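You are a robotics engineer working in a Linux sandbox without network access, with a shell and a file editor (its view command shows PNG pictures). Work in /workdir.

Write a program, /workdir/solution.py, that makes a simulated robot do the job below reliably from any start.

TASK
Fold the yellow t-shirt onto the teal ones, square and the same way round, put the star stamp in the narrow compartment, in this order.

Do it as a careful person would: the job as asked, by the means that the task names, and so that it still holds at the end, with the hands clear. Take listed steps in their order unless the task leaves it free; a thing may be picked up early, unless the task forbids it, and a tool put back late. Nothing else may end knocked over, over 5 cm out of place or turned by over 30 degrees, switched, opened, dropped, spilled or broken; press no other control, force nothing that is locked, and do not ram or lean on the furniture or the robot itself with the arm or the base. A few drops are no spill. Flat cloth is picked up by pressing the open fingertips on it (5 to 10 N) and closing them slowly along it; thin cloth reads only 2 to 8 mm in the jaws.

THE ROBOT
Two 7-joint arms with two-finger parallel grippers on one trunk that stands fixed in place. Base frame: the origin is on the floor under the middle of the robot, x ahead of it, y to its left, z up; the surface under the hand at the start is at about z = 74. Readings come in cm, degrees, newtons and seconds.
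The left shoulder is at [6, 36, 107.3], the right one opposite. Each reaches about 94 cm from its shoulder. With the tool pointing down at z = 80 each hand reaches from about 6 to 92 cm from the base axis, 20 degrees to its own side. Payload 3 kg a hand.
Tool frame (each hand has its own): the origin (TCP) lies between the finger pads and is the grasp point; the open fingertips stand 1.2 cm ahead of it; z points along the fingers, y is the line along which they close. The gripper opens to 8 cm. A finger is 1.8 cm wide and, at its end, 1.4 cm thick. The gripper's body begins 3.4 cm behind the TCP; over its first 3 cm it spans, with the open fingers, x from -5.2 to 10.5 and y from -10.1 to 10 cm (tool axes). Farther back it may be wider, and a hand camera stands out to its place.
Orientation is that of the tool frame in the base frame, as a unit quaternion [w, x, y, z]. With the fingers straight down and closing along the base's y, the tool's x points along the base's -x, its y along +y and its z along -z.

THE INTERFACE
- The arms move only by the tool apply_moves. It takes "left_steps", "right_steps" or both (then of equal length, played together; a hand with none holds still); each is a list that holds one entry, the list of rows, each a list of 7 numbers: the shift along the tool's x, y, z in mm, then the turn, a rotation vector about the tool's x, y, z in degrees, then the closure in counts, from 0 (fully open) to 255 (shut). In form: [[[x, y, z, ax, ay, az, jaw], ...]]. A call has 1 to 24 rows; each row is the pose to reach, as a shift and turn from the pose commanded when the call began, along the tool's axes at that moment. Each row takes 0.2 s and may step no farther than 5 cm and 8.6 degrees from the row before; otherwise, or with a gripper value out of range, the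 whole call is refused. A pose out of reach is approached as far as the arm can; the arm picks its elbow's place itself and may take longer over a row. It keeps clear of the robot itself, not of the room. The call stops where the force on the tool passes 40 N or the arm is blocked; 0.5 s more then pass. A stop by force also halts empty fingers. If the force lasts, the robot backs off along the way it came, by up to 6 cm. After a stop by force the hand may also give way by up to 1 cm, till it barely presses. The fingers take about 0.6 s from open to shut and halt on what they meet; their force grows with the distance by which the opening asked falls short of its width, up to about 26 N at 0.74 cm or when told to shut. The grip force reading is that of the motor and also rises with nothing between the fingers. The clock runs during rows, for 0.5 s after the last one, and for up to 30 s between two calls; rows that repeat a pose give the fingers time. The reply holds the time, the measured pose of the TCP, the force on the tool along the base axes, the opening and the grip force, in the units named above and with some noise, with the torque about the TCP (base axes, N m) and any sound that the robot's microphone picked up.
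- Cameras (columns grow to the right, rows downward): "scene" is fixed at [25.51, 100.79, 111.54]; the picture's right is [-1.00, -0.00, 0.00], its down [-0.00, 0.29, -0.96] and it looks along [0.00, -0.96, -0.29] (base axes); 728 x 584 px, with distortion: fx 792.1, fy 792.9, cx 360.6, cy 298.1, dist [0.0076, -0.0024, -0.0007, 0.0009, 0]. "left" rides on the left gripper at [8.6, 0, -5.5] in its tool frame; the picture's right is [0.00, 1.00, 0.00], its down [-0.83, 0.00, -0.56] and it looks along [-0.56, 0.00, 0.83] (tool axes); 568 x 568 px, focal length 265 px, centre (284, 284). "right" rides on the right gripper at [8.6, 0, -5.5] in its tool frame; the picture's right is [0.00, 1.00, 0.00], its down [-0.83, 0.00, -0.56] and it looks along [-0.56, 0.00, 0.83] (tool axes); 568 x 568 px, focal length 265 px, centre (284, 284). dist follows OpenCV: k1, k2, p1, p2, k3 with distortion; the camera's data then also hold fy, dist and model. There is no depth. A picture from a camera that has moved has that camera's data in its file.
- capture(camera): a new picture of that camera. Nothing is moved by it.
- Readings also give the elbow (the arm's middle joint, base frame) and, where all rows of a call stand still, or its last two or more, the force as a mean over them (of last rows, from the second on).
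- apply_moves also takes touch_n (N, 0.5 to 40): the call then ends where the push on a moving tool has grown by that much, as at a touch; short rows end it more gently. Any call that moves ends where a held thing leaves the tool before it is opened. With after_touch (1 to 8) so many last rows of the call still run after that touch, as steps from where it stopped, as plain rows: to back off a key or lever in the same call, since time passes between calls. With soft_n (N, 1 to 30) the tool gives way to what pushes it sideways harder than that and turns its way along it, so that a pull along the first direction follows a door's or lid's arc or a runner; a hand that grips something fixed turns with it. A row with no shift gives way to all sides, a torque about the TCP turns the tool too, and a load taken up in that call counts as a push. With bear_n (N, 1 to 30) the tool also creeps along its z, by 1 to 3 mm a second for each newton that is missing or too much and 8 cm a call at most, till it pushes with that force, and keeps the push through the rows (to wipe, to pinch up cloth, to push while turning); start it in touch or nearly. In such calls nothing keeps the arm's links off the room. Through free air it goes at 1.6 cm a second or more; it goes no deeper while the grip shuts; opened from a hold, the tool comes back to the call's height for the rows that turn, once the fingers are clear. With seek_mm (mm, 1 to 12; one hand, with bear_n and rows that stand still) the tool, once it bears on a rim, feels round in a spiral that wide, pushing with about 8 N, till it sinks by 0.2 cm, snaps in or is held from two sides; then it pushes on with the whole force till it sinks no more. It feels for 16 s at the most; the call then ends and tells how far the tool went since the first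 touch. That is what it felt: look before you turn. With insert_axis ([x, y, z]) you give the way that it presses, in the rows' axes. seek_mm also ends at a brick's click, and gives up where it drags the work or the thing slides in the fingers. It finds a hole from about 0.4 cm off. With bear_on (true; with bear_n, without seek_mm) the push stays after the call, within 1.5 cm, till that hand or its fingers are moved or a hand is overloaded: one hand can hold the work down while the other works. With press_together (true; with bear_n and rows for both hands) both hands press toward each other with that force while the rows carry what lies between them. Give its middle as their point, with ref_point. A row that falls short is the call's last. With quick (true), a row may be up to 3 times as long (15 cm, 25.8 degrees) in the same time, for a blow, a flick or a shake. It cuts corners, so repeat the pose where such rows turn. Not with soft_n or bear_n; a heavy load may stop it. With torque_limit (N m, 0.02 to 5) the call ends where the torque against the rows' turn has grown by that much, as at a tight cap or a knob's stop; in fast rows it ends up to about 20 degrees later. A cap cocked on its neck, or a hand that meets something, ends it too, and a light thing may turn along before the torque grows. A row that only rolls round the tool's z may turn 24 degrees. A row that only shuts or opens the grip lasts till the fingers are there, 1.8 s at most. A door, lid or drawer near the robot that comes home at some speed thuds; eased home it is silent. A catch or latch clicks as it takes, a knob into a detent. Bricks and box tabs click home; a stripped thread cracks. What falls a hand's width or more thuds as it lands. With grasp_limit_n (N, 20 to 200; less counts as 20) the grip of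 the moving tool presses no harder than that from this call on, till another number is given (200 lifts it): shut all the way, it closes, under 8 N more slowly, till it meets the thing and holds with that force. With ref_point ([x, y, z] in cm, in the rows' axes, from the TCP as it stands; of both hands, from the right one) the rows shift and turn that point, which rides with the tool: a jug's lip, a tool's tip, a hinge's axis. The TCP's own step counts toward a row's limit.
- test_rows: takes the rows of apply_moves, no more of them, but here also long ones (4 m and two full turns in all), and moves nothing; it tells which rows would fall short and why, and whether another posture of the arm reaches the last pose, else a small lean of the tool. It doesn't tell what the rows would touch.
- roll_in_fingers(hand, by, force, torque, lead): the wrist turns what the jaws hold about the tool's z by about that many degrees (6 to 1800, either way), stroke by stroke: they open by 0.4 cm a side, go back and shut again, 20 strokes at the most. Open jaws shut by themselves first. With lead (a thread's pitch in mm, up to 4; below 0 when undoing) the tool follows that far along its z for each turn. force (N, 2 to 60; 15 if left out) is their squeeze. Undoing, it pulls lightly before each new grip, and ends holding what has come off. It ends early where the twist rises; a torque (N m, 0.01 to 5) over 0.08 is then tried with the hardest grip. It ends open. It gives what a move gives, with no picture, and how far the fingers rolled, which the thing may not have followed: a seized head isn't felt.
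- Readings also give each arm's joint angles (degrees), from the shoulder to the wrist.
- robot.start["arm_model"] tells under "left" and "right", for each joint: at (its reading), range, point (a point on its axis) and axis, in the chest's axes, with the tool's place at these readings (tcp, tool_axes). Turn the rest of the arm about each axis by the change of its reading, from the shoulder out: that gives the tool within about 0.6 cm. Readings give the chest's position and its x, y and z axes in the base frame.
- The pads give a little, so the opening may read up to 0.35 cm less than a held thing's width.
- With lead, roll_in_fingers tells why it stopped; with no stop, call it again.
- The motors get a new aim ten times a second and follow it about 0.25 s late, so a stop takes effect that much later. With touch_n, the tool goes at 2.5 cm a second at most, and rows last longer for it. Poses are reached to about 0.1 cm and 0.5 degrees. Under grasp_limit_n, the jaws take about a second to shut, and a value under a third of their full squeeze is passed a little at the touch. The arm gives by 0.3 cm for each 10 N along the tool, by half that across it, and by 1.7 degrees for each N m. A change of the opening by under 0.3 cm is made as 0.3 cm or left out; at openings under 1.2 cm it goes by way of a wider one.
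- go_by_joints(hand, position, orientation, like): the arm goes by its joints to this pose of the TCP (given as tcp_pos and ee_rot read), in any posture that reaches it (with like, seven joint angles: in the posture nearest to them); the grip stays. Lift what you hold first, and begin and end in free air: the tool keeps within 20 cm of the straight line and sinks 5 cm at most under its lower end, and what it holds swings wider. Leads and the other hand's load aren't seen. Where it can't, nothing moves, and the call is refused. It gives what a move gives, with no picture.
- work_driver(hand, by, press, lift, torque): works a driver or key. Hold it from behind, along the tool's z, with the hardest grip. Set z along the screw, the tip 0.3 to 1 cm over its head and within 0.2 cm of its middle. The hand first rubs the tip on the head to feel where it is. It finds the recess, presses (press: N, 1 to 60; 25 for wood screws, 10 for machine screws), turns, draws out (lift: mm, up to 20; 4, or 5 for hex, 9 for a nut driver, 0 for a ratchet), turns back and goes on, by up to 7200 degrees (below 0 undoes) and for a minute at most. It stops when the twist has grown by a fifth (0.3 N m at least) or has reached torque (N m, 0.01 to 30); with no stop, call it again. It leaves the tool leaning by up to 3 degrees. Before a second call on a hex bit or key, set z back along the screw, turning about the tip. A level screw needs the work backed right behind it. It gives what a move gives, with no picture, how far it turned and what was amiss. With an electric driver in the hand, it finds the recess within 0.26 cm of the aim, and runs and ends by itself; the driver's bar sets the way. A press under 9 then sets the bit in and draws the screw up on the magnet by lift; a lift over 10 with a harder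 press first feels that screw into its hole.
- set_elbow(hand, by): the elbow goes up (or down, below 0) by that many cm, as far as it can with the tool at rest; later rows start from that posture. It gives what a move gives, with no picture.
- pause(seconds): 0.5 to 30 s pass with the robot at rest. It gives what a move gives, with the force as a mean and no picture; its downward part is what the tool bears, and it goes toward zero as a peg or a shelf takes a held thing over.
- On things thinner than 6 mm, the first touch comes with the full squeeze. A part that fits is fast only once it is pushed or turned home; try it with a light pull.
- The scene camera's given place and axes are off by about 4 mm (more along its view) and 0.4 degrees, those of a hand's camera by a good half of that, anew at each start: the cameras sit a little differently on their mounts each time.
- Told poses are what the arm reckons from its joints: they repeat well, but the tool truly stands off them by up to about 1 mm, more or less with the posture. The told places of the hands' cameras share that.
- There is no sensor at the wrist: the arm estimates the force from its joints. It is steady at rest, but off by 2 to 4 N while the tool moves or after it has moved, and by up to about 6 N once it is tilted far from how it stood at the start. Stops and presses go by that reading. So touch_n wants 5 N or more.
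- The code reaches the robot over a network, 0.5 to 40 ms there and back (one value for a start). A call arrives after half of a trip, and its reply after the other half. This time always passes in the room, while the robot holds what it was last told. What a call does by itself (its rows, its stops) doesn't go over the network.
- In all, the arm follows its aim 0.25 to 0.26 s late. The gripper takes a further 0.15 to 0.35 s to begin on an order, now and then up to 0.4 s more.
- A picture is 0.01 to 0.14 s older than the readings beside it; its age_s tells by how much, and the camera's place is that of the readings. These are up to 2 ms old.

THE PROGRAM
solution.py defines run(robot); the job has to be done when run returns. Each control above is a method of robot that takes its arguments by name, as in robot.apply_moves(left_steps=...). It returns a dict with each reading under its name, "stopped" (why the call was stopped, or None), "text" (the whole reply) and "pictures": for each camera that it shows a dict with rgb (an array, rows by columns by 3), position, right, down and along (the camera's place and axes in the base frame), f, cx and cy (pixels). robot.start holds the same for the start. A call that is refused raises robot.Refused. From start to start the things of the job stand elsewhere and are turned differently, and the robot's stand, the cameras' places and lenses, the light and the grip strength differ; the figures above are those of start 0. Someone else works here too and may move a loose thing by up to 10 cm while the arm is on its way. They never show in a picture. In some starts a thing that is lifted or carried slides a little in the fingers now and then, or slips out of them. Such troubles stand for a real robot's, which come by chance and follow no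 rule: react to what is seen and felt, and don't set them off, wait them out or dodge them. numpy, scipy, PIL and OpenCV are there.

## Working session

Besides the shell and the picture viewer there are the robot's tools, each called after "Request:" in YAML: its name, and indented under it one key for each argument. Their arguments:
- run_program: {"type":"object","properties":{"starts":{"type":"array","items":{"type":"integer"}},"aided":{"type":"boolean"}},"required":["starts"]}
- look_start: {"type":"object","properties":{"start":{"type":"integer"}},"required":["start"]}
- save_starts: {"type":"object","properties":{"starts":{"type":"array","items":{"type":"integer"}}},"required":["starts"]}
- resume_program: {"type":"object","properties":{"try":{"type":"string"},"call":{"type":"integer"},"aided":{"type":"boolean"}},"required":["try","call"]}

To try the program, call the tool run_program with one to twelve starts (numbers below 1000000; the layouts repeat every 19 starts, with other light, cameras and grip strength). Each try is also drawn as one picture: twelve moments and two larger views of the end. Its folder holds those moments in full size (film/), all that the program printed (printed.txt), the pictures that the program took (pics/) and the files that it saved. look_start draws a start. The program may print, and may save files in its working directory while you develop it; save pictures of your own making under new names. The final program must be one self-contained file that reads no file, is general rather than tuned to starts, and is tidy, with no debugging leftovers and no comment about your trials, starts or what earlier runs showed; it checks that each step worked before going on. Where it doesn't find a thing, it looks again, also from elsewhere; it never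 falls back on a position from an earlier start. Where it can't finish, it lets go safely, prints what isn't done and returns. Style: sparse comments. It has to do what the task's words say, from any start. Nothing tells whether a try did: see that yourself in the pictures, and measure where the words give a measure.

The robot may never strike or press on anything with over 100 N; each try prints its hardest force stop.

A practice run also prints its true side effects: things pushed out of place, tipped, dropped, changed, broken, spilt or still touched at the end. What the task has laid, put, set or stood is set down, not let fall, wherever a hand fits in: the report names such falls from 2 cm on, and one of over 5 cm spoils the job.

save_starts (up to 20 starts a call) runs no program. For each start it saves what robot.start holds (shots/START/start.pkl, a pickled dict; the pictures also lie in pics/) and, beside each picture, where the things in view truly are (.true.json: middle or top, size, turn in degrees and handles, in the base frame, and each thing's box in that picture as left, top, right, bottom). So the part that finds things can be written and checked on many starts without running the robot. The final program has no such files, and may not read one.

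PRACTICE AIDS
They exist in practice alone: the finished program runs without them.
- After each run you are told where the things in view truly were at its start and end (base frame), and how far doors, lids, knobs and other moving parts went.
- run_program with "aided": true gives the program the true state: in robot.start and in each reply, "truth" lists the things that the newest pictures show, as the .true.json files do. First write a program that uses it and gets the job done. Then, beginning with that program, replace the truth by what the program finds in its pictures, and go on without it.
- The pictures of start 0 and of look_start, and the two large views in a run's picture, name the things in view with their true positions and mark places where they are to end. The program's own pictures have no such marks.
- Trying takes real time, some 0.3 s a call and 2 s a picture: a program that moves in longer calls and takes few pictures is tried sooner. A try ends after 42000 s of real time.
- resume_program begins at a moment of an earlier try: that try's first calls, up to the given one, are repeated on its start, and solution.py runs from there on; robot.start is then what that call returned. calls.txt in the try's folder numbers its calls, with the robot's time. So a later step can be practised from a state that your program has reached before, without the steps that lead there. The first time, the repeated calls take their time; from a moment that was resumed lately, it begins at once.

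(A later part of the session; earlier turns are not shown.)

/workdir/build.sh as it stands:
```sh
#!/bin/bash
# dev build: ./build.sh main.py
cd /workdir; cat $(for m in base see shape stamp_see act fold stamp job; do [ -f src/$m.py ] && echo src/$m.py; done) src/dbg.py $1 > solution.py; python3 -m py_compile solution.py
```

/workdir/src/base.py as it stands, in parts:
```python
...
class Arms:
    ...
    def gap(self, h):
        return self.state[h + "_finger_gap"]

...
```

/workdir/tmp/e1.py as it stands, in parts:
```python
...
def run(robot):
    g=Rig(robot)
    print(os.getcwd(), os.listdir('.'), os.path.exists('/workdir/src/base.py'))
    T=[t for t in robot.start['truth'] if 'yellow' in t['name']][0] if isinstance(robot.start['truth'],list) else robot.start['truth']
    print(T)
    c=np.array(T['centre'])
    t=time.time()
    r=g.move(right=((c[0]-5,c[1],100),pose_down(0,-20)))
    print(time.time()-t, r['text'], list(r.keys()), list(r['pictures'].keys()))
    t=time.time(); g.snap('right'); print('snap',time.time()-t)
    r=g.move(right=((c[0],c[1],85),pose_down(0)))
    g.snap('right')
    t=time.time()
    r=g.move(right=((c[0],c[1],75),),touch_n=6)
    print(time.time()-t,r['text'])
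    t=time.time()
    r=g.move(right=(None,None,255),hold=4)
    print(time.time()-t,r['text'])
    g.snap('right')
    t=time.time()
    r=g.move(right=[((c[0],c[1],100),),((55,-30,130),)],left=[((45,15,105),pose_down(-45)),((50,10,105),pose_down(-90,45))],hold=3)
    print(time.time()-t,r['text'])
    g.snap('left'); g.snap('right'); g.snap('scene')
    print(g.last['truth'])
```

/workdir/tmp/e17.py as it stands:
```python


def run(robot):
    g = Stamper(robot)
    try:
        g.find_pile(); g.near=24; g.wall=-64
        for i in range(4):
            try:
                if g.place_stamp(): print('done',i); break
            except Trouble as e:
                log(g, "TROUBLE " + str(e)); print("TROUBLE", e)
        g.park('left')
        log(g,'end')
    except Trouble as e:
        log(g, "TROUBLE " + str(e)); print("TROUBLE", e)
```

Request:
run_program:
  starts: [37,21,22,24,28,29,30,33,35,36,25,26]
  aided: true

```text
start 37: the program crashed; ended at 8 s after 8 calls; force stops 0; side effects: none; picture: runs/025_start37/film.png
truly, at the start (base frame, cm): yellow t-shirt middle [65.0, -44.1, 76.2], its own corners (two of the hem, then the upper outer ends) [[59.5, -44.4, 74.3], [65.6, -43.7, 74.2], [65.8, -51.1, 74.1], [65.1, -31.8, 74.2]], the middle of its top edge [70.6, -42.5, 74.2], 22% lying open; star stamp middle [31.0, 47.5, 77.1], turned -102.0 degrees; narrow compartment top [33.2, 31.9, 74.5], turned -94.0 degrees; folded teal t-shirt middle [49.1, 30.6, 77.6], turned -93.0 degrees; folded teal t-shirt middle [49.7, 30.4, 75.5], turned -94.0 degrees; shirt tray middle [46.0, 31.0, 74.8], turned -94.0 degrees
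truly, at the end (base frame, cm): yellow t-shirt middle [65.0, -44.1, 76.2], its own corners (two of the hem, then the upper outer ends) [[59.5, -44.4, 74.3], [65.6, -43.7, 74.2], [65.8, -51.1, 74.1], [65.1, -31.8, 74.2]], the middle of its top edge [70.6, -42.5, 74.2], 22% lying open; star stamp middle [31.0, 47.5, 77.1], turned -102.0 degrees; narrow compartment top [33.2, 31.9, 74.5], turned -94.0 degrees; folded teal t-shirt middle [49.1, 30.6, 77.6], turned -93.0 degrees; shirt tray middle [46.0, 31.0, 74.8], turned -94.0 degrees; folded teal t-shirt middle [49.7, 30.4, 75.5], turned -94.0 degrees
Traceback (most recent call last):
  File "solution.py", line 1318, in run
    if g.place_stamp(): print('done',i); break
       ~~~~~~~~~~~~~^^
  File "solution.py", line 1212, in place_stamp
    centre, turn, floor = self.find_stamp(compartment)
                          ~~~~~~~~~~~~~~~^^^^^^^^^^^^^
  File "solution.py", line 1174, in find_stamp
    for hint in self.stamp_hints():
                ~~~~~~~~~~~~~~~~^^
  File "solution.py", line 1168, in stamp_hints
    for _, place in stars_on_wood(view(), self.table + STAR_HEIGHT)[:3]:
                                  ~~~~^^
  File "solution.py", line 1164, in <lambda>
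    views = [lambda: self.picture("scene")] + [
                     ~~~~~~~~~~~~^^^^^^^^^
  File "solution.py", line 199, in picture
    return {k: np.asarray(v) for k, v in pic.items()} | {"gap": self.gap(camera)}
                                                                ~~~~~~~~^^^^^^^^
  File "solution.py", line 83, in gap
    return self.state[h + "_finger_gap"]
           ~~~~~~~~~~^^^^^^^^^^^^^^^^^^^
KeyError: 'scene_finger_gap'

start 21: the program crashed; ended at 9 s after 8 calls; force stops 0; side effects: none; picture: runs/025_start21/film.png
truly, at the start (base frame, cm): yellow t-shirt middle [59.6, -49.4, 76.2], its own corners (two of the hem, then the upper outer ends) [[55.3, -53.0, 74.3], [59.8, -48.7, 74.2], [64.4, -54.5, 74.1], [52.2, -39.5, 74.2]], the middle of its top edge [63.0, -44.8, 74.2], 22% lying open; star stamp middle [33.5, 40.4, 77.1], turned -100.0 degrees; narrow compartment top [35.5, 18.1, 74.5], turned -109.0 degrees; folded teal t-shirt middle [50.4, 12.6, 77.6], turned -109.0 degrees; folded teal t-shirt middle [51.0, 12.5, 75.5], turned -110.0 degrees; shirt tray middle [47.6, 13.8, 74.8], turned -109.0 degrees
truly, at the end (base frame, cm): yellow t-shirt middle [59.6, -49.4, 76.2], its own corners (two of the hem, then the upper outer ends) [[55.3, -53.0, 74.3], [59.8, -48.7, 74.2], [64.4, -54.5, 74.1], [52.2, -39.5, 74.2]], the middle of its top edge [63.0, -44.8, 74.2], 22% lying open; star stamp middle [33.5, 40.4, 77.1], turned -100.0 degrees; narrow compartment top [35.5, 18.1, 74.5], turned -109.0 degrees; folded teal t-shirt middle [50.4, 12.6, 77.6], turned -109.0 degrees; shirt tray middle [47.6, 13.8, 74.8], turned -109.0 degrees; folded teal t-shirt middle [51.0, 12.5, 75.5], turned -110.0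 degrees
Traceback (most recent call last):
  File "solution.py", line 1318, in run
    if g.place_stamp(): print('done',i); break
       ~~~~~~~~~~~~~^^
  File "solution.py", line 1212, in place_stamp
    centre, turn, floor = self.find_stamp(compartment)
                          ~~~~~~~~~~~~~~~^^^^^^^^^^^^^
  File "solution.py", line 1174, in find_stamp
    for hint in self.stamp_hints():
                ~~~~~~~~~~~~~~~~^^
  File "solution.py", line 1168, in stamp_hints
    for _, place in stars_on_wood(view(), self.table + STAR_HEIGHT)[:3]:
                                  ~~~~^^
  File "solution.py", line 1164, in <lambda>
    views = [lambda: self.picture("scene")] + [
                     ~~~~~~~~~~~~^^^^^^^^^
  File "solution.py", line 199, in picture
    return {k: np.asarray(v) for k, v in pic.items()} | {"gap": self.gap(camera)}
                                                                ~~~~~~~~^^^^^^^^
  File "solution.py", line 83, in gap
    return self.state[h + "_finger_gap"]
           ~~~~~~~~~~^^^^^^^^^^^^^^^^^^^
KeyError: 'scene_finger_gap'

start 22: the program crashed; ended at 7 s after 8 calls; force stops 0; side effects: none; picture: runs/025_start22/film.png
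truly, at the start (base frame, cm): yellow t-shirt middle [63.2, -49.6, 76.2], its own corners (two of the hem, then the upper outer ends) [[58.2, -52.0, 74.3], [63.6, -49.0, 74.2], [66.6, -55.8, 74.1], [58.6, -38.2, 74.2]], the middle of its top edge [67.7, -46.0, 74.2], 22% lying open; star stamp middle [32.0, 45.8, 77.1], turned -84.0 degrees; narrow compartment top [31.7, 24.2, 74.5], turned -91.0 degrees; folded teal t-shirt middle [47.6, 23.9, 77.6], turned -90.0 degrees; folded teal t-shirt middle [48.3, 23.9, 75.5], turned -91.0 degrees; shirt tray middle [44.5, 24.1, 74.8], turned -91.0 degrees
truly, at the end (base frame, cm): yellow t-shirt middle [63.2, -49.6, 76.2], its own corners (two of the hem, then the upper outer ends) [[58.2, -52.0, 74.3], [63.6, -49.0, 74.2], [66.6, -55.8, 74.1], [58.6, -38.2, 74.2]], the middle of its top edge [67.7, -46.0, 74.2], 22% lying open; star stamp middle [32.0, 45.8, 77.1], turned -84.0 degrees; narrow compartment top [31.7, 24.2, 74.5], turned -91.0 degrees; folded teal t-shirt middle [47.6, 23.9, 77.6], turned -90.0 degrees; shirt tray middle [44.5, 24.1, 74.8], turned -91.0 degrees; folded teal t-shirt middle [48.3, 23.9, 75.5], turned -91.0 degrees
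Traceback (most recent call last):
  File "solution.py", line 1318, in run
    if g.place_stamp(): print('done',i); break
       ~~~~~~~~~~~~~^^
  File "solution.py", line 1212, in place_stamp
    centre, turn, floor = self.find_stamp(compartment)
                          ~~~~~~~~~~~~~~~^^^^^^^^^^^^^
  File "solution.py", line 1174, in find_stamp
    for hint in self.stamp_hints():
                ~~~~~~~~~~~~~~~~^^
  File "solution.py", line 1168, in stamp_hints
    for _, place in stars_on_wood(view(), self.table + STAR_HEIGHT)[:3]:
                                  ~~~~^^
  File "solution.py", line 1164, in <lambda>
    views = [lambda: self.picture("scene")] + [
                     ~~~~~~~~~~~~^^^^^^^^^
  File "solution.py", line 199, in picture
    return {k: np.asarray(v) for k, v in pic.items()} | {"gap": self.gap(camera)}
                                                                ~~~~~~~~^^^^^^^^
  File "solution.py", line 83, in gap
    return self.state[h + "_finger_gap"]
           ~~~~~~~~~~^^^^^^^^^^^^^^^^^^^
KeyError: 'scene_finger_gap'

start 24: the program crashed; ended at 7 s after 8 calls; force stops 0; side effects: none; picture: runs/025_start24/film.png
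truly, at the start (base frame, cm): yellow t-shirt middle [59.7, -41.5, 76.2], its own corners (two of the hem, then the upper outer ends) [[54.3, -42.7, 74.3], [60.2, -41.0, 74.2], [61.6, -48.3, 74.1], [57.8, -29.4, 74.2]], the middle of its top edge [64.9, -39.0, 74.2], 22% lying open; star stamp middle [34.2, 44.0, 77.1], turned -90.0 degrees; narrow compartment top [34.5, 18.4, 74.5], turned -72.0 degrees; folded teal t-shirt middle [49.7, 23.2, 77.6], turned -71.0 degrees; folded teal t-shirt middle [50.4, 23.7, 75.5], turned -72.0 degrees; shirt tray middle [46.7, 22.4, 74.8], turned -72.0 degrees
truly, at the end (base frame, cm): yellow t-shirt middle [59.7, -41.5, 76.2], its own corners (two of the hem, then the upper outer ends) [[54.3, -42.7, 74.3], [60.2, -41.0, 74.2], [61.6, -48.3, 74.1], [57.8, -29.4, 74.2]], the middle of its top edge [64.9, -39.0, 74.2], 22% lying open; star stamp middle [34.2, 44.0, 77.1], turned -90.0 degrees; narrow compartment top [34.5, 18.4, 74.5], turned -72.0 degrees; folded teal t-shirt middle [49.7, 23.2, 77.6], turned -71.0 degrees; shirt tray middle [46.7, 22.4, 74.8], turned -72.0 degrees; folded teal t-shirt middle [50.4, 23.7, 75.5], turned -72.0 degrees
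Traceback (most recent call last):
  File "solution.py", line 1318, in run
    if g.place_stamp(): print('done',i); break
       ~~~~~~~~~~~~~^^
  File "solution.py", line 1212, in place_stamp
    centre, turn, floor = self.find_stamp(compartment)
                          ~~~~~~~~~~~~~~~^^^^^^^^^^^^^
  File "solution.py", line 1174, in find_stamp
    for hint in self.stamp_hints():
                ~~~~~~~~~~~~~~~~^^
  File "solution.py", line 1168, in stamp_hints
    for _, place in stars_on_wood(view(), self.table + STAR_HEIGHT)[:3]:
                                  ~~~~^^
  File "solution.py", line 1164, in <lambda>
    views = [lambda: self.picture("scene")] + [
                     ~~~~~~~~~~~~^^^^^^^^^
  File "solution.py", line 199, in picture
    return {k: np.asarray(v) for k, v in pic.items()} | {"gap": self.gap(camera)}
                                                                ~~~~~~~~^^^^^^^^
  File "solution.py", line 83, in gap
    return self.state[h + "_finger_gap"]
           ~~~~~~~~~~^^^^^^^^^^^^^^^^^^^
KeyError: 'scene_finger_gap'

start 28: the program crashed; ended at 7 s after 8 calls; force stops 0; side effects: none; picture: runs/025_start28/film.png
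truly, at the start (base frame, cm): yellow t-shirt middle [70.1, -44.8, 76.2], its own corners (two of the hem, then the upper outer ends) [[64.7, -46.2, 74.3], [70.6, -44.3, 74.2], [72.2, -51.5, 74.1], [67.9, -32.7, 74.2]], the middle of its top edge [75.2, -42.2, 74.2], 22% lying open; star stamp middle [49.4, 49.5, 77.1], turned -113.0 degrees; narrow compartment top [46.4, 31.1, 74.5], turned -95.0 degrees; folded teal t-shirt middle [62.3, 29.6, 77.6], turned -94.0 degrees; folded teal t-shirt middle [63.0, 29.3, 75.5], turned -95.0 degrees; shirt tray middle [59.3, 30.1, 74.8], turned -95.0 degrees
truly, at the end (base frame, cm): yellow t-shirt middle [70.1, -44.8, 76.2], its own corners (two of the hem, then the upper outer ends) [[64.7, -46.2, 74.3], [70.6, -44.3, 74.2], [72.2, -51.5, 74.1], [67.9, -32.7, 74.2]], the middle of its top edge [75.2, -42.2, 74.2], 22% lying open; star stamp middle [49.4, 49.5, 77.1], turned -113.0 degrees; narrow compartment top [46.4, 31.1, 74.5], turned -95.0 degrees; folded teal t-shirt middle [62.3, 29.6, 77.6], turned -94.0 degrees; shirt tray middle [59.3, 30.1, 74.8], turned -95.0 degrees; folded teal t-shirt middle [63.0, 29.3, 75.5], turned -95.0 degrees
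Traceback (most recent call last):
  File "solution.py", line 1318, in run
    if g.place_stamp(): print('done',i); break
       ~~~~~~~~~~~~~^^
  File "solution.py", line 1212, in place_stamp
    centre, turn, floor = self.find_stamp(compartment)
                          ~~~~~~~~~~~~~~~^^^^^^^^^^^^^
  File "solution.py", line 1174, in find_stamp
    for hint in self.stamp_hints():
                ~~~~~~~~~~~~~~~~^^
  File "solution.py", line 1168, in stamp_hints
    for _, place in stars_on_wood(view(), self.table + STAR_HEIGHT)[:3]:
                                  ~~~~^^
  File "solution.py", line 1164, in <lambda>
    views = [lambda: self.picture("scene")] + [
                     ~~~~~~~~~~~~^^^^^^^^^
  File "solution.py", line 199, in picture
    return {k: np.asarray(v) for k, v in pic.items()} | {"gap": self.gap(camera)}
                                                                ~~~~~~~~^^^^^^^^
  File "solution.py", line 83, in gap
    return self.state[h + "_finger_gap"]
           ~~~~~~~~~~^^^^^^^^^^^^^^^^^^^
KeyError: 'scene_finger_gap'

start 29: the program crashed; ended at 7 s after 8 calls; force stops 0; side effects: none; picture: runs/025_start29/film.png
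truly, at the start (base frame, cm): yellow t-shirt middle [71.7, -38.8, 76.2], its own corners (two of the hem, then the upper outer ends) [[66.8, -41.3, 74.3], [72.1, -38.2, 74.2], [75.2, -44.9, 74.1], [66.9, -27.5, 74.2]], the middle of its top edge [76.2, -35.1, 74.2], 22% lying open; star stamp middle [46.4, 48.9, 77.1], turned -97.0 degrees; narrow compartment top [47.3, 30.1, 74.5], turned -94.0 degrees; folded teal t-shirt middle [63.2, 28.7, 77.6], turned -94.0 degrees; folded teal t-shirt middle [63.9, 28.4, 75.5], turned -95.0 degrees; shirt tray middle [60.2, 29.1, 74.8], turned -94.0 degrees
truly, at the end (base frame, cm): yellow t-shirt middle [71.7, -38.8, 76.2], its own corners (two of the hem, then the upper outer ends) [[66.8, -41.3, 74.3], [72.1, -38.2, 74.2], [75.2, -44.9, 74.1], [66.9, -27.5, 74.2]], the middle of its top edge [76.2, -35.1, 74.2], 22% lying open; star stamp middle [46.4, 48.9, 77.1], turned -97.0 degrees; narrow compartment top [47.3, 30.1, 74.5], turned -94.0 degrees; folded teal t-shirt middle [63.2, 28.7, 77.6], turned -94.0 degrees; shirt tray middle [60.2, 29.1, 74.8], turned -94.0 degrees; folded teal t-shirt middle [63.9, 28.4, 75.5], turned -95.0 degrees
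Traceback (most recent call last):
  File "solution.py", line 1318, in run
    if g.place_stamp(): print('done',i); break
       ~~~~~~~~~~~~~^^
  File "solution.py", line 1212, in place_stamp
    centre, turn, floor = self.find_stamp(compartment)
                          ~~~~~~~~~~~~~~~^^^^^^^^^^^^^
  File "solution.py", line 1174, in find_stamp
    for hint in self.stamp_hints():
                ~~~~~~~~~~~~~~~~^^
  File "solution.py", line 1168, in stamp_hints
    for _, place in stars_on_wood(view(), self.table + STAR_HEIGHT)[:3]:
                                  ~~~~^^
  File "solution.py", line 1164, in <lambda>
    views = [lambda: self.picture("scene")] + [
                     ~~~~~~~~~~~~^^^^^^^^^
  File "solution.py", line 199, in picture
    return {k: np.asarray(v) for k, v in pic.items()} | {"gap": self.gap(camera)}
                                                                ~~~~~~~~^^^^^^^^
  File "solution.py", line 83, in gap
    return self.state[h + "_finger_gap"]
           ~~~~~~~~~~^^^^^^^^^^^^^^^^^^^
KeyError: 'scene_finger_gap'

start 30: the program crashed; ended at 8 s after 8 calls; force stops 0; side effects: none; picture: runs/025_start30/film.png
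truly, at the start (base frame, cm): yellow t-shirt middle [61.3, -60.6, 76.2], its own corners (two of the hem, then the upper outer ends) [[55.7, -61.2, 74.3], [61.8, -60.2, 74.2], [62.4, -67.5, 74.1], [60.7, -48.3, 74.2]], the middle of its top edge [66.7, -58.7, 74.2], 22% lying open; star stamp middle [36.2, 35.3, 77.1], turned -61.0 degrees; narrow compartment top [32.9, 16.9, 74.5], turned -98.0 degrees; folded teal t-shirt middle [48.6, 14.5, 77.6], turned -97.0 degrees; folded teal t-shirt middle [49.3, 13.9, 75.5], turned -99.0 degrees; shirt tray middle [45.6, 15.1, 74.8], turned -98.0 degrees
truly, at the end (base frame, cm): yellow t-shirt middle [61.3, -60.6, 76.2], its own corners (two of the hem, then the upper outer ends) [[55.7, -61.2, 74.3], [61.8, -60.2, 74.2], [62.4, -67.5, 74.1], [60.7, -48.3, 74.2]], the middle of its top edge [66.7, -58.7, 74.2], 22% lying open; star stamp middle [36.2, 35.3, 77.1], turned -61.0 degrees; narrow compartment top [32.9, 16.9, 74.5], turned -98.0 degrees; folded teal t-shirt middle [48.6, 14.5, 77.6], turned -97.0 degrees; shirt tray middle [45.6, 15.1, 74.8], turned -98.0 degrees; folded teal t-shirt middle [49.3, 13.9, 75.5], turned -99.0 degrees
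Traceback (most recent call last):
  File "solution.py", line 1318, in run
    if g.place_stamp(): print('done',i); break
       ~~~~~~~~~~~~~^^
  File "solution.py", line 1212, in place_stamp
    centre, turn, floor = self.find_stamp(compartment)
                          ~~~~~~~~~~~~~~~^^^^^^^^^^^^^
  File "solution.py", line 1174, in find_stamp
    for hint in self.stamp_hints():
                ~~~~~~~~~~~~~~~~^^
  File "solution.py", line 1168, in stamp_hints
    for _, place in stars_on_wood(view(), self.table + STAR_HEIGHT)[:3]:
                                  ~~~~^^
  File "solution.py", line 1164, in <lambda>
    views = [lambda: self.picture("scene")] + [
                     ~~~~~~~~~~~~^^^^^^^^^
  File "solution.py", line 199, in picture
    return {k: np.asarray(v) for k, v in pic.items()} | {"gap": self.gap(camera)}
                                                                ~~~~~~~~^^^^^^^^
  File "solution.py", line 83, in gap
    return self.state[h + "_finger_gap"]
           ~~~~~~~~~~^^^^^^^^^^^^^^^^^^^
KeyError: 'scene_finger_gap'

start 33: the program crashed; ended at 8 s after 8 calls; force stops 0; side effects: none; picture: runs/025_start33/film.png
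truly, at the start (base frame, cm): yellow t-shirt middle [66.3, -48.1, 76.2], its own corners (two of the hem, then the upper outer ends) [[61.5, -50.8, 74.3], [66.7, -47.5, 74.2], [70.1, -54.1, 74.1], [61.1, -37.0, 74.2]], the middle of its top edge [70.7, -44.3, 74.2], 22% lying open; star stamp middle [44.0, 51.3, 77.1], turned -98.0 degrees; narrow compartment top [42.3, 30.7, 74.5], turned -99.0 degrees; folded teal t-shirt middle [58.0, 28.1, 77.6], turned -98.0 degrees; folded teal t-shirt middle [58.6, 27.4, 75.5], turned -99.0 degrees; shirt tray middle [55.0, 28.7, 74.8], turned -99.0 degrees
truly, at the end (base frame, cm): yellow t-shirt middle [66.3, -48.1, 76.2], its own corners (two of the hem, then the upper outer ends) [[61.5, -50.8, 74.3], [66.7, -47.5, 74.2], [70.1, -54.1, 74.1], [61.1, -37.0, 74.2]], the middle of its top edge [70.7, -44.3, 74.2], 22% lying open; star stamp middle [44.0, 51.3, 77.1], turned -98.0 degrees; narrow compartment top [42.3, 30.7, 74.5], turned -99.0 degrees; folded teal t-shirt middle [58.0, 28.1, 77.6], turned -98.0 degrees; shirt tray middle [55.0, 28.7, 74.8], turned -99.0 degrees; folded teal t-shirt middle [58.6, 27.4, 75.5], turned -99.0 degrees
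Traceback (most recent call last):
  File "solution.py", line 1318, in run
    if g.place_stamp(): print('done',i); break
       ~~~~~~~~~~~~~^^
  File "solution.py", line 1212, in place_stamp
    centre, turn, floor = self.find_stamp(compartment)
                          ~~~~~~~~~~~~~~~^^^^^^^^^^^^^
  File "solution.py", line 1174, in find_stamp
    for hint in self.stamp_hints():
                ~~~~~~~~~~~~~~~~^^
  File "solution.py", line 1168, in stamp_hints
    for _, place in stars_on_wood(view(), self.table + STAR_HEIGHT)[:3]:
                                  ~~~~^^
  File "solution.py", line 1164, in <lambda>
    views = [lambda: self.picture("scene")] + [
                     ~~~~~~~~~~~~^^^^^^^^^
  File "solution.py", line 199, in picture
    return {k: np.asarray(v) for k, v in pic.items()} | {"gap": self.gap(camera)}
                                                                ~~~~~~~~^^^^^^^^
  File "solution.py", line 83, in gap
    return self.state[h + "_finger_gap"]
           ~~~~~~~~~~^^^^^^^^^^^^^^^^^^^
KeyError: 'scene_finger_gap'

start 35: the program crashed; ended at 9 s after 8 calls; force stops 0; side effects: none; picture: runs/025_start35/film.png
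truly, at the start (base frame, cm): yellow t-shirt middle [80.6, -44.7, 76.2], its own corners (two of the hem, then the upper outer ends) [[76.0, -47.7, 74.3], [81.0, -44.0, 74.2], [84.8, -50.3, 74.1], [74.5, -34.0, 74.2]], the middle of its top edge [84.6, -40.5, 74.2], 22% lying open; star stamp middle [47.4, 41.6, 77.1], turned -106.0 degrees; narrow compartment top [47.4, 17.1, 74.5], turned -84.0 degrees; folded teal t-shirt middle [63.2, 18.7, 77.6], turned -83.0 degrees; folded teal t-shirt middle [64.1, 19.4, 75.5], turned -84.0 degrees; shirt tray middle [60.1, 18.6, 74.8], turned -84.0 degrees
truly, at the end (base frame, cm): yellow t-shirt middle [80.6, -44.7, 76.2], its own corners (two of the hem, then the upper outer ends) [[76.0, -47.7, 74.3], [81.0, -44.0, 74.2], [84.8, -50.3, 74.1], [74.5, -34.0, 74.2]], the middle of its top edge [84.6, -40.5, 74.2], 22% lying open; star stamp middle [47.4, 41.6, 77.1], turned -106.0 degrees; narrow compartment top [47.4, 17.1, 74.5], turned -84.0 degrees; folded teal t-shirt middle [63.2, 18.7, 77.6], turned -83.0 degrees; shirt tray middle [60.1, 18.6, 74.8], turned -84.0 degrees; folded teal t-shirt middle [64.1, 19.4, 75.5], turned -84.0 degrees
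Traceback (most recent call last):
  File "solution.py", line 1318, in run
    if g.place_stamp(): print('done',i); break
       ~~~~~~~~~~~~~^^
  File "solution.py", line 1212, in place_stamp
    centre, turn, floor = self.find_stamp(compartment)
                          ~~~~~~~~~~~~~~~^^^^^^^^^^^^^
  File "solution.py", line 1174, in find_stamp
    for hint in self.stamp_hints():
                ~~~~~~~~~~~~~~~~^^
  File "solution.py", line 1168, in stamp_hints
    for _, place in stars_on_wood(view(), self.table + STAR_HEIGHT)[:3]:
                                  ~~~~^^
  File "solution.py", line 1164, in <lambda>
    views = [lambda: self.picture("scene")] + [
                     ~~~~~~~~~~~~^^^^^^^^^
  File "solution.py", line 199, in picture
    return {k: np.asarray(v) for k, v in pic.items()} | {"gap": self.gap(camera)}
                                                                ~~~~~~~~^^^^^^^^
  File "solution.py", line 83, in gap
    return self.state[h + "_finger_gap"]
           ~~~~~~~~~~^^^^^^^^^^^^^^^^^^^
KeyError: 'scene_finger_gap'

start 36: the program crashed; ended at 7 s after 8 calls; force stops 0; side effects: none; picture: runs/025_start36/film.png
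truly, at the start (base frame, cm): yellow t-shirt middle [63.6, -55.7, 76.2], its own corners (two of the hem, then the upper outer ends) [[58.2, -57.0, 74.3], [64.1, -55.2, 74.2], [65.6, -62.4, 74.1], [61.5, -43.6, 74.2]], the middle of its top edge [68.8, -53.1, 74.2], 22% lying open; star stamp middle [35.8, 41.0, 77.1], turned -108.0 degrees; narrow compartment top [32.6, 18.4, 74.5], turned -79.0 degrees; folded teal t-shirt middle [48.2, 21.2, 77.6], turned -79.0 degrees; folded teal t-shirt middle [49.0, 22.0, 75.5], turned -80.0 degrees; shirt tray middle [45.2, 20.8, 74.8], turned -79.0 degrees
truly, at the end (base frame, cm): yellow t-shirt middle [63.6, -55.7, 76.2], its own corners (two of the hem, then the upper outer ends) [[58.2, -57.0, 74.3], [64.1, -55.2, 74.2], [65.6, -62.4, 74.1], [61.5, -43.6, 74.2]], the middle of its top edge [68.8, -53.1, 74.2], 22% lying open; star stamp middle [35.8, 41.0, 77.1], turned -108.0 degrees; narrow compartment top [32.6, 18.4, 74.5], turned -79.0 degrees; folded teal t-shirt middle [48.2, 21.2, 77.6], turned -79.0 degrees; shirt tray middle [45.2, 20.8, 74.8], turned -79.0 degrees; folded teal t-shirt middle [49.0, 22.0, 75.5], turned -80.0 degrees
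Traceback (most recent call last):
  File "solution.py", line 1318, in run
    if g.place_stamp(): print('done',i); break
       ~~~~~~~~~~~~~^^
  File "solution.py", line 1212, in place_stamp
    centre, turn, floor = self.find_stamp(compartment)
                          ~~~~~~~~~~~~~~~^^^^^^^^^^^^^
  File "solution.py", line 1174, in find_stamp
    for hint in self.stamp_hints():
                ~~~~~~~~~~~~~~~~^^
  File "solution.py", line 1168, in stamp_hints
    for _, place in stars_on_wood(view(), self.table + STAR_HEIGHT)[:3]:
                                  ~~~~^^
  File "solution.py", line 1164, in <lambda>
    views = [lambda: self.picture("scene")] + [
                     ~~~~~~~~~~~~^^^^^^^^^
  File "solution.py", line 199, in picture
    return {k: np.asarray(v) for k, v in pic.items()} | {"gap": self.gap(camera)}
                                                                ~~~~~~~~^^^^^^^^
  File "solution.py", line 83, in gap
    return self.state[h + "_finger_gap"]
           ~~~~~~~~~~^^^^^^^^^^^^^^^^^^^
KeyError: 'scene_finger_gap'

start 25: the program crashed; ended at 9 s after 8 calls; force stops 0; side effects: none; picture: runs/025_start25/film.png
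truly, at the start (base frame, cm): yellow t-shirt middle [76.5, -55.8, 76.2], its own corners (two of the hem, then the upper outer ends) [[71.6, -58.4, 74.3], [76.8, -55.2, 74.2], [80.1, -61.8, 74.1], [71.4, -44.6, 74.2]], the middle of its top edge [80.8, -52.0, 74.2], 22% lying open; star stamp middle [43.2, 34.9, 77.1], turned -103.0 degrees; narrow compartment top [42.9, 12.6, 74.5], turned -87.0 degrees; folded teal t-shirt middle [58.8, 13.4, 77.6], turned -86.0 degrees; shirt tray middle [55.7, 13.4, 74.8], turned -87.0 degrees; folded teal t-shirt middle [59.7, 13.8, 75.5], turned -87.0 degrees
truly, at the end (base frame, cm): yellow t-shirt middle [76.5, -55.8, 76.2], its own corners (two of the hem, then the upper outer ends) [[71.6, -58.4, 74.3], [76.8, -55.2, 74.2], [80.1, -61.8, 74.1], [71.4, -44.6, 74.2]], the middle of its top edge [80.8, -52.0, 74.2], 22% lying open; star stamp middle [43.2, 34.9, 77.1], turned -103.0 degrees; narrow compartment top [42.9, 12.6, 74.5], turned -87.0 degrees; folded teal t-shirt middle [58.8, 13.4, 77.6], turned -86.0 degrees; shirt tray middle [55.7, 13.4, 74.8], turned -87.0 degrees; folded teal t-shirt middle [59.7, 13.8, 75.5], turned -87.0 degrees
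Traceback (most recent call last):
  File "solution.py", line 1318, in run
    if g.place_stamp(): print('done',i); break
       ~~~~~~~~~~~~~^^
  File "solution.py", line 1212, in place_stamp
    centre, turn, floor = self.find_stamp(compartment)
                          ~~~~~~~~~~~~~~~^^^^^^^^^^^^^
  File "solution.py", line 1174, in find_stamp
    for hint in self.stamp_hints():
                ~~~~~~~~~~~~~~~~^^
  File "solution.py", line 1168, in stamp_hints
    for _, place in stars_on_wood(view(), self.table + STAR_HEIGHT)[:3]:
                                  ~~~~^^
  File "solution.py", line 1164, in <lambda>
    views = [lambda: self.picture("scene")] + [
                     ~~~~~~~~~~~~^^^^^^^^^
  File "solution.py", line 199, in picture
    return {k: np.asarray(v) for k, v in pic.items()} | {"gap": self.gap(camera)}
                                                                ~~~~~~~~^^^^^^^^
  File "solution.py", line 83, in gap
    return self.state[h + "_finger_gap"]
           ~~~~~~~~~~^^^^^^^^^^^^^^^^^^^
KeyError: 'scene_finger_gap'

start 26: the program crashed; ended at 10 s after 8 calls; force stops 0; side effects: none; picture: runs/025_start26/film.png
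truly, at the start (base frame, cm): yellow t-shirt middle [61.3, -54.9, 76.2], its own corners (two of the hem, then the upper outer ends) [[56.4, -57.5, 74.3], [61.7, -54.3, 74.2], [64.9, -60.9, 74.1], [56.4, -43.6, 74.2]], the middle of its top edge [65.7, -51.1, 74.2], 22% lying open; star stamp middle [36.7, 34.8, 77.1], turned -88.0 degrees; narrow compartment top [35.9, 18.7, 74.5], turned -91.0 degrees; folded teal t-shirt middle [51.9, 18.1, 77.6], turned -91.0 degrees; folded teal t-shirt middle [52.5, 18.1, 75.5], turned -92.0 degrees; shirt tray middle [48.8, 18.4, 74.8], turned -91.0 degrees
truly, at the end (base frame, cm): yellow t-shirt middle [61.3, -54.9, 76.2], its own corners (two of the hem, then the upper outer ends) [[56.4, -57.5, 74.3], [61.7, -54.3, 74.2], [64.9, -60.9, 74.1], [56.4, -43.6, 74.2]], the middle of its top edge [65.7, -51.1, 74.2], 22% lying open; star stamp middle [36.7, 34.8, 77.1], turned -88.0 degrees; narrow compartment top [35.9, 18.7, 74.5], turned -91.0 degrees; folded teal t-shirt middle [51.9, 18.1, 77.6], turned -91.0 degrees; shirt tray middle [48.8, 18.4, 74.8], turned -91.0 degrees; folded teal t-shirt middle [52.5, 18.1, 75.5], turned -92.0 degrees
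Traceback (most recent call last):
  File "solution.py", line 1318, in run
    if g.place_stamp(): print('done',i); break
       ~~~~~~~~~~~~~^^
  File "solution.py", line 1212, in place_stamp
    centre, turn, floor = self.find_stamp(compartment)
                          ~~~~~~~~~~~~~~~^^^^^^^^^^^^^
  File "solution.py", line 1174, in find_stamp
    for hint in self.stamp_hints():
                ~~~~~~~~~~~~~~~~^^
  File "solution.py", line 1168, in stamp_hints
    for _, place in stars_on_wood(view(), self.table + STAR_HEIGHT)[:3]:
                                  ~~~~^^
  File "solution.py", line 1164, in <lambda>
    views = [lambda: self.picture("scene")] + [
                     ~~~~~~~~~~~~^^^^^^^^^
  File "solution.py", line 199, in picture
    return {k: np.asarray(v) for k, v in pic.items()} | {"gap": self.gap(camera)}
                                                                ~~~~~~~~^^^^^^^^
  File "solution.py", line 83, in gap
    return self.state[h + "_finger_gap"]
           ~~~~~~~~~~^^^^^^^^^^^^^^^^^^^
KeyError: 'scene_finger_gap'
```

```bash
cd /workdir && python3 - <<'E'
s=open('src/base.py').read()
s=s.replace('''| {"gap": self.gap(camera)}''','''| {"gap": self.state.get(camera + "_finger_gap", 8)}''')
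open('src/base.py','w').write(s)
E
cat > src/tail.py <<'E'


_run=run
def run(robot):
    import traceback
    try: _run(robot)
    except Exception as e:
        open('log.txt','a').write(traceback.format_exc()); print('CRASH',repr(e)[:100])
E
sed -i 's#src/dbg.py \$1 >#src/dbg.py $1 src/tail.py >#' build.sh; ./build.sh tmp/e17.py
grep -h compartment runs/025_*/log.txt | head -12; pip list 2>/dev/null | grep -i -E "flake|lint"
```

```text
   compartment [35.65 18.02] -19.1 contrast 13.1
   compartment [31.7  24.48] -0.6 contrast 14.9
   compartment [34.66 18.41] 18.3 contrast 14.6
   compartment [42.54 12.69] 3.9 contrast 33.4
   compartment [35.93 18.74] -2.2 contrast 21.3
   compartment [46.65 31.13] -4.3 contrast 18.5
   compartment [47.65 29.77] -4.2 contrast 19.0
   compartment [32.82 17.05] -7.8 contrast 21.4
   compartment [42.31 30.48] -8.6 contrast 17.1
   compartment [47.29 17.05] 6.8 contrast 19.3
   compartment [32.58 18.55] 11.0 contrast 21.2
   compartment [33.61 31.83] -3.8 contrast 12.0
```

Request:
run_program:
  starts: [37,28]
  aided: true

```text
start 37: the program ran to its end; ended at 175 s after 126 calls; force stops 0; side effects: none; picture: runs/026_start37/film.png
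truly, at the start (base frame, cm): yellow t-shirt middle [65.0, -44.1, 76.2], its own corners (two of the hem, then the upper outer ends) [[59.5, -44.4, 74.3], [65.6, -43.7, 74.2], [65.8, -51.1, 74.1], [65.1, -31.8, 74.2]], the middle of its top edge [70.6, -42.5, 74.2], 22% lying open; star stamp middle [31.0, 47.5, 77.1], turned -102.0 degrees; narrow compartment top [33.2, 31.9, 74.5], turned -94.0 degrees; folded teal t-shirt middle [49.1, 30.6, 77.6], turned -93.0 degrees; folded teal t-shirt middle [49.7, 30.4, 75.5], turned -94.0 degrees; shirt tray middle [46.0, 31.0, 74.8], turned -94.0 degrees
truly, at the end (base frame, cm): yellow t-shirt middle [65.0, -44.1, 76.2], its own corners (two of the hem, then the upper outer ends) [[59.5, -44.4, 74.3], [65.6, -43.7, 74.2], [65.8, -51.1, 74.1], [65.1, -31.8, 74.2]], the middle of its top edge [70.6, -42.5, 74.2], 22% lying open; star stamp middle [33.6, 31.8, 77.6], turned -101.0 degrees; narrow compartment top [33.2, 31.9, 74.5], turned -94.0 degrees; folded teal t-shirt middle [49.1, 30.6, 77.6], turned -93.0 degrees; folded teal t-shirt middle [49.7, 30.4, 75.5], turned -94.0 degrees; shirt tray middle [46.0, 31.0, 74.8], turned -94.0 degrees; towel middle [58.3, 74.0, 76.4], its own corners [[53.9, 86.5, 74.1], [63.9, 75.8, 74.1], [46.9, 65.8, 74.5], [61.0, 85.0, 76.7]], 16% lying open
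TROUBLE the stamp is not in view
TROUBLE the stamp is not in view
TROUBLE the stamp is not in view

start 28: the program ran to its end; ended at 51 s after 34 calls; force stops 0; side effects: none; picture: runs/026_start28/film.png
truly, at the start (base frame, cm): yellow t-shirt middle [70.1, -44.8, 76.2], its own corners (two of the hem, then the upper outer ends) [[64.7, -46.2, 74.3], [70.6, -44.3, 74.2], [72.2, -51.5, 74.1], [67.9, -32.7, 74.2]], the middle of its top edge [75.2, -42.2, 74.2], 22% lying open; star stamp middle [49.4, 49.5, 77.1], turned -113.0 degrees; narrow compartment top [46.4, 31.1, 74.5], turned -95.0 degrees; folded teal t-shirt middle [62.3, 29.6, 77.6], turned -94.0 degrees; folded teal t-shirt middle [63.0, 29.3, 75.5], turned -95.0 degrees; shirt tray middle [59.3, 30.1, 74.8], turned -95.0 degrees
truly, at the end (base frame, cm): yellow t-shirt middle [70.1, -44.8, 76.2], its own corners (two of the hem, then the upper outer ends) [[64.7, -46.2, 74.3], [70.6, -44.3, 74.2], [72.2, -51.5, 74.1], [67.9, -32.7, 74.2]], the middle of its top edge [75.2, -42.2, 74.2], 22% lying open; star stamp middle [46.6, 31.1, 77.6], turned -96.0 degrees; narrow compartment top [46.4, 31.1, 74.5], turned -95.0 degrees; folded teal t-shirt middle [62.3, 29.6, 77.6], turned -94.0 degrees; folded teal t-shirt middle [63.0, 29.3, 75.5], turned -95.0 degrees; shirt tray middle [59.3, 30.1, 74.8], turned -95.0 degrees; towel middle [73.3, 74.0, 76.4], its own corners [[68.9, 86.5, 74.1], [78.9, 75.8, 74.1], [61.9, 65.8, 74.5], [76.0, 85.0, 76.7]], 16% lying open
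done 1
```

```bash
cd /workdir && for d in runs/026_*; do echo == $d; grep -v "own=" $d/log.txt | sed -E 's/ R=.*j=/ j=/' | cut -c1-220; done
```

```text
== runs/026_start28
[pile [61.95 29.56] -3.3 [20.78 17.55] ends -10.62 11.26 top 78.04] t=5.9 c=5 r=6
   compartment [46.6  31.05] -4.3 contrast 17.3
   stamp fit [49.46 49.43 67.38  1.41] n=3 worst=0.06
[stamp err [ 0.06 -0.07] 0.4 tilt 0 z 77.1] t=14.3 c=12 r=15
[hover [array([-1.75, 0.72])] want [-1.75  0.73]] t=20.0 c=15 r=20 L=[49.4,49.4,82.6] 8.01 j=[-9,13,-8,-43][-1,8,-10,-12]
[gripped] t=24.4 c=17 r=24 L=[49.5,49.4,79.1] 2.41 j=[-10,19,-6,-44][-1,8,-10,-12]
[carried] t=27.5 c=18 r=27 L=[46.6,31.1,82.0] 2.41 j=[11,9,-4,0][-1,8,-10,-12]
[set down -0.04 f=[-0.4,-1.0,3.1]] t=31.0 c=20 r=31 L=[46.6,31.1,79.6] 2.41 j=[11,14,-3,-1][-1,8,-10,-12]
   compartment [46.6  31.05] -4.3 contrast 16.2
   stamp fit [46.61 31.06 85.15  1.41] n=3 worst=0.03
[stamp err [ 0.01 -0.04] 1.1 tilt 0 z 77.6] t=46.4 c=33 r=47
[comp err [ 0.2  -0.05] 0.7 local [0.01 0.01]] t=46.4 c=33 r=47
[end] t=50.8 c=34 r=50 L=[59.9,46.1,95.9] 8.01 j=[11,9,-22,-14][-1,8,-10,-12]
== runs/026_start37
[pile [48.82 30.48] -3.0 [20.67 17.42] ends -10.56 11.11 top 77.48] t=5.0 c=5 r=6
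   compartment [33.62 31.87] -4.0 contrast 12.1
   stamp fit [31.05 47.52 -5.28  1.37] n=2 worst=0.07
[stamp err [0.05 0.02] 6.7 tilt 0 z 77.1] t=19.7 c=16 r=21
[comp err [ 0.42 -0.03] 0.0 local [-3.65 15.43]] t=19.7 c=16 r=21
[hover [array([-1.86, 0.2 ])] want [-1.89  0.17]] t=25.8 c=19 r=27 L=[30.9,47.6,82.6] 8.02 j=[-9,-5,-16,-14][-5,8,-6,-11]
[gripped] t=30.3 c=21 r=31 L=[31.1,47.6,79.1] 2.43 j=[-8,4,-16,-13][-5,8,-6,-11]
[carried] t=33.0 c=22 r=35 L=[33.6,31.8,82.0] 2.43 j=[9,-3,-1,2][-5,8,-6,-11]
[set down -0.02 f=[2.2,1.7,0.2]] t=36.6 c=24 r=40 L=[33.7,31.9,79.6] 2.43 j=[9,3,0,1][-5,8,-6,-11]
   compartment [33.51 31.78] -4.0 contrast 10.4
[TROUBLE the stamp is not in view] t=82.9 c=61 r=89 L=[44.9,0.1,93.9] 8.02 j=[78,9,-35,-52][-5,8,-6,-11]
[upright left [52.5,-12.6,-46.8,151.4,-7.6,56.9,13.3] -> [7.9,-8.6,-1.2,151.2,2.7,56.9,5.0]] t=88.5 c=63 r=93
   compartment [33.51 31.78] -4.0 contrast 11.5
[TROUBLE the stamp is not in view] t=126.3 c=93 r=132 L=[45.1,0.1,93.8] 8.02 j=[65,8,-22,-50][-5,8,-6,-11]
[upright left [44.9,-11.7,-38.7,151.6,-5.5,56.7,11.9] -> [7.5,-9.1,-0.5,151.6,2.9,56.5,5.1]] t=132.4 c=95 r=137
   compartment [33.52 31.88] -4.0 contrast 9.6
[TROUBLE the stamp is not in view] t=171.3 c=125 r=176 L=[45.1,0.1,93.9] 8.02 j=[64,8,-21,-50][-5,8,-6,-11]
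[end] t=175.4 c=126 r=179 L=[60.0,45.8,95.9] 8.02 j=[39,13,-50,-20][-5,8,-6,-11]
```

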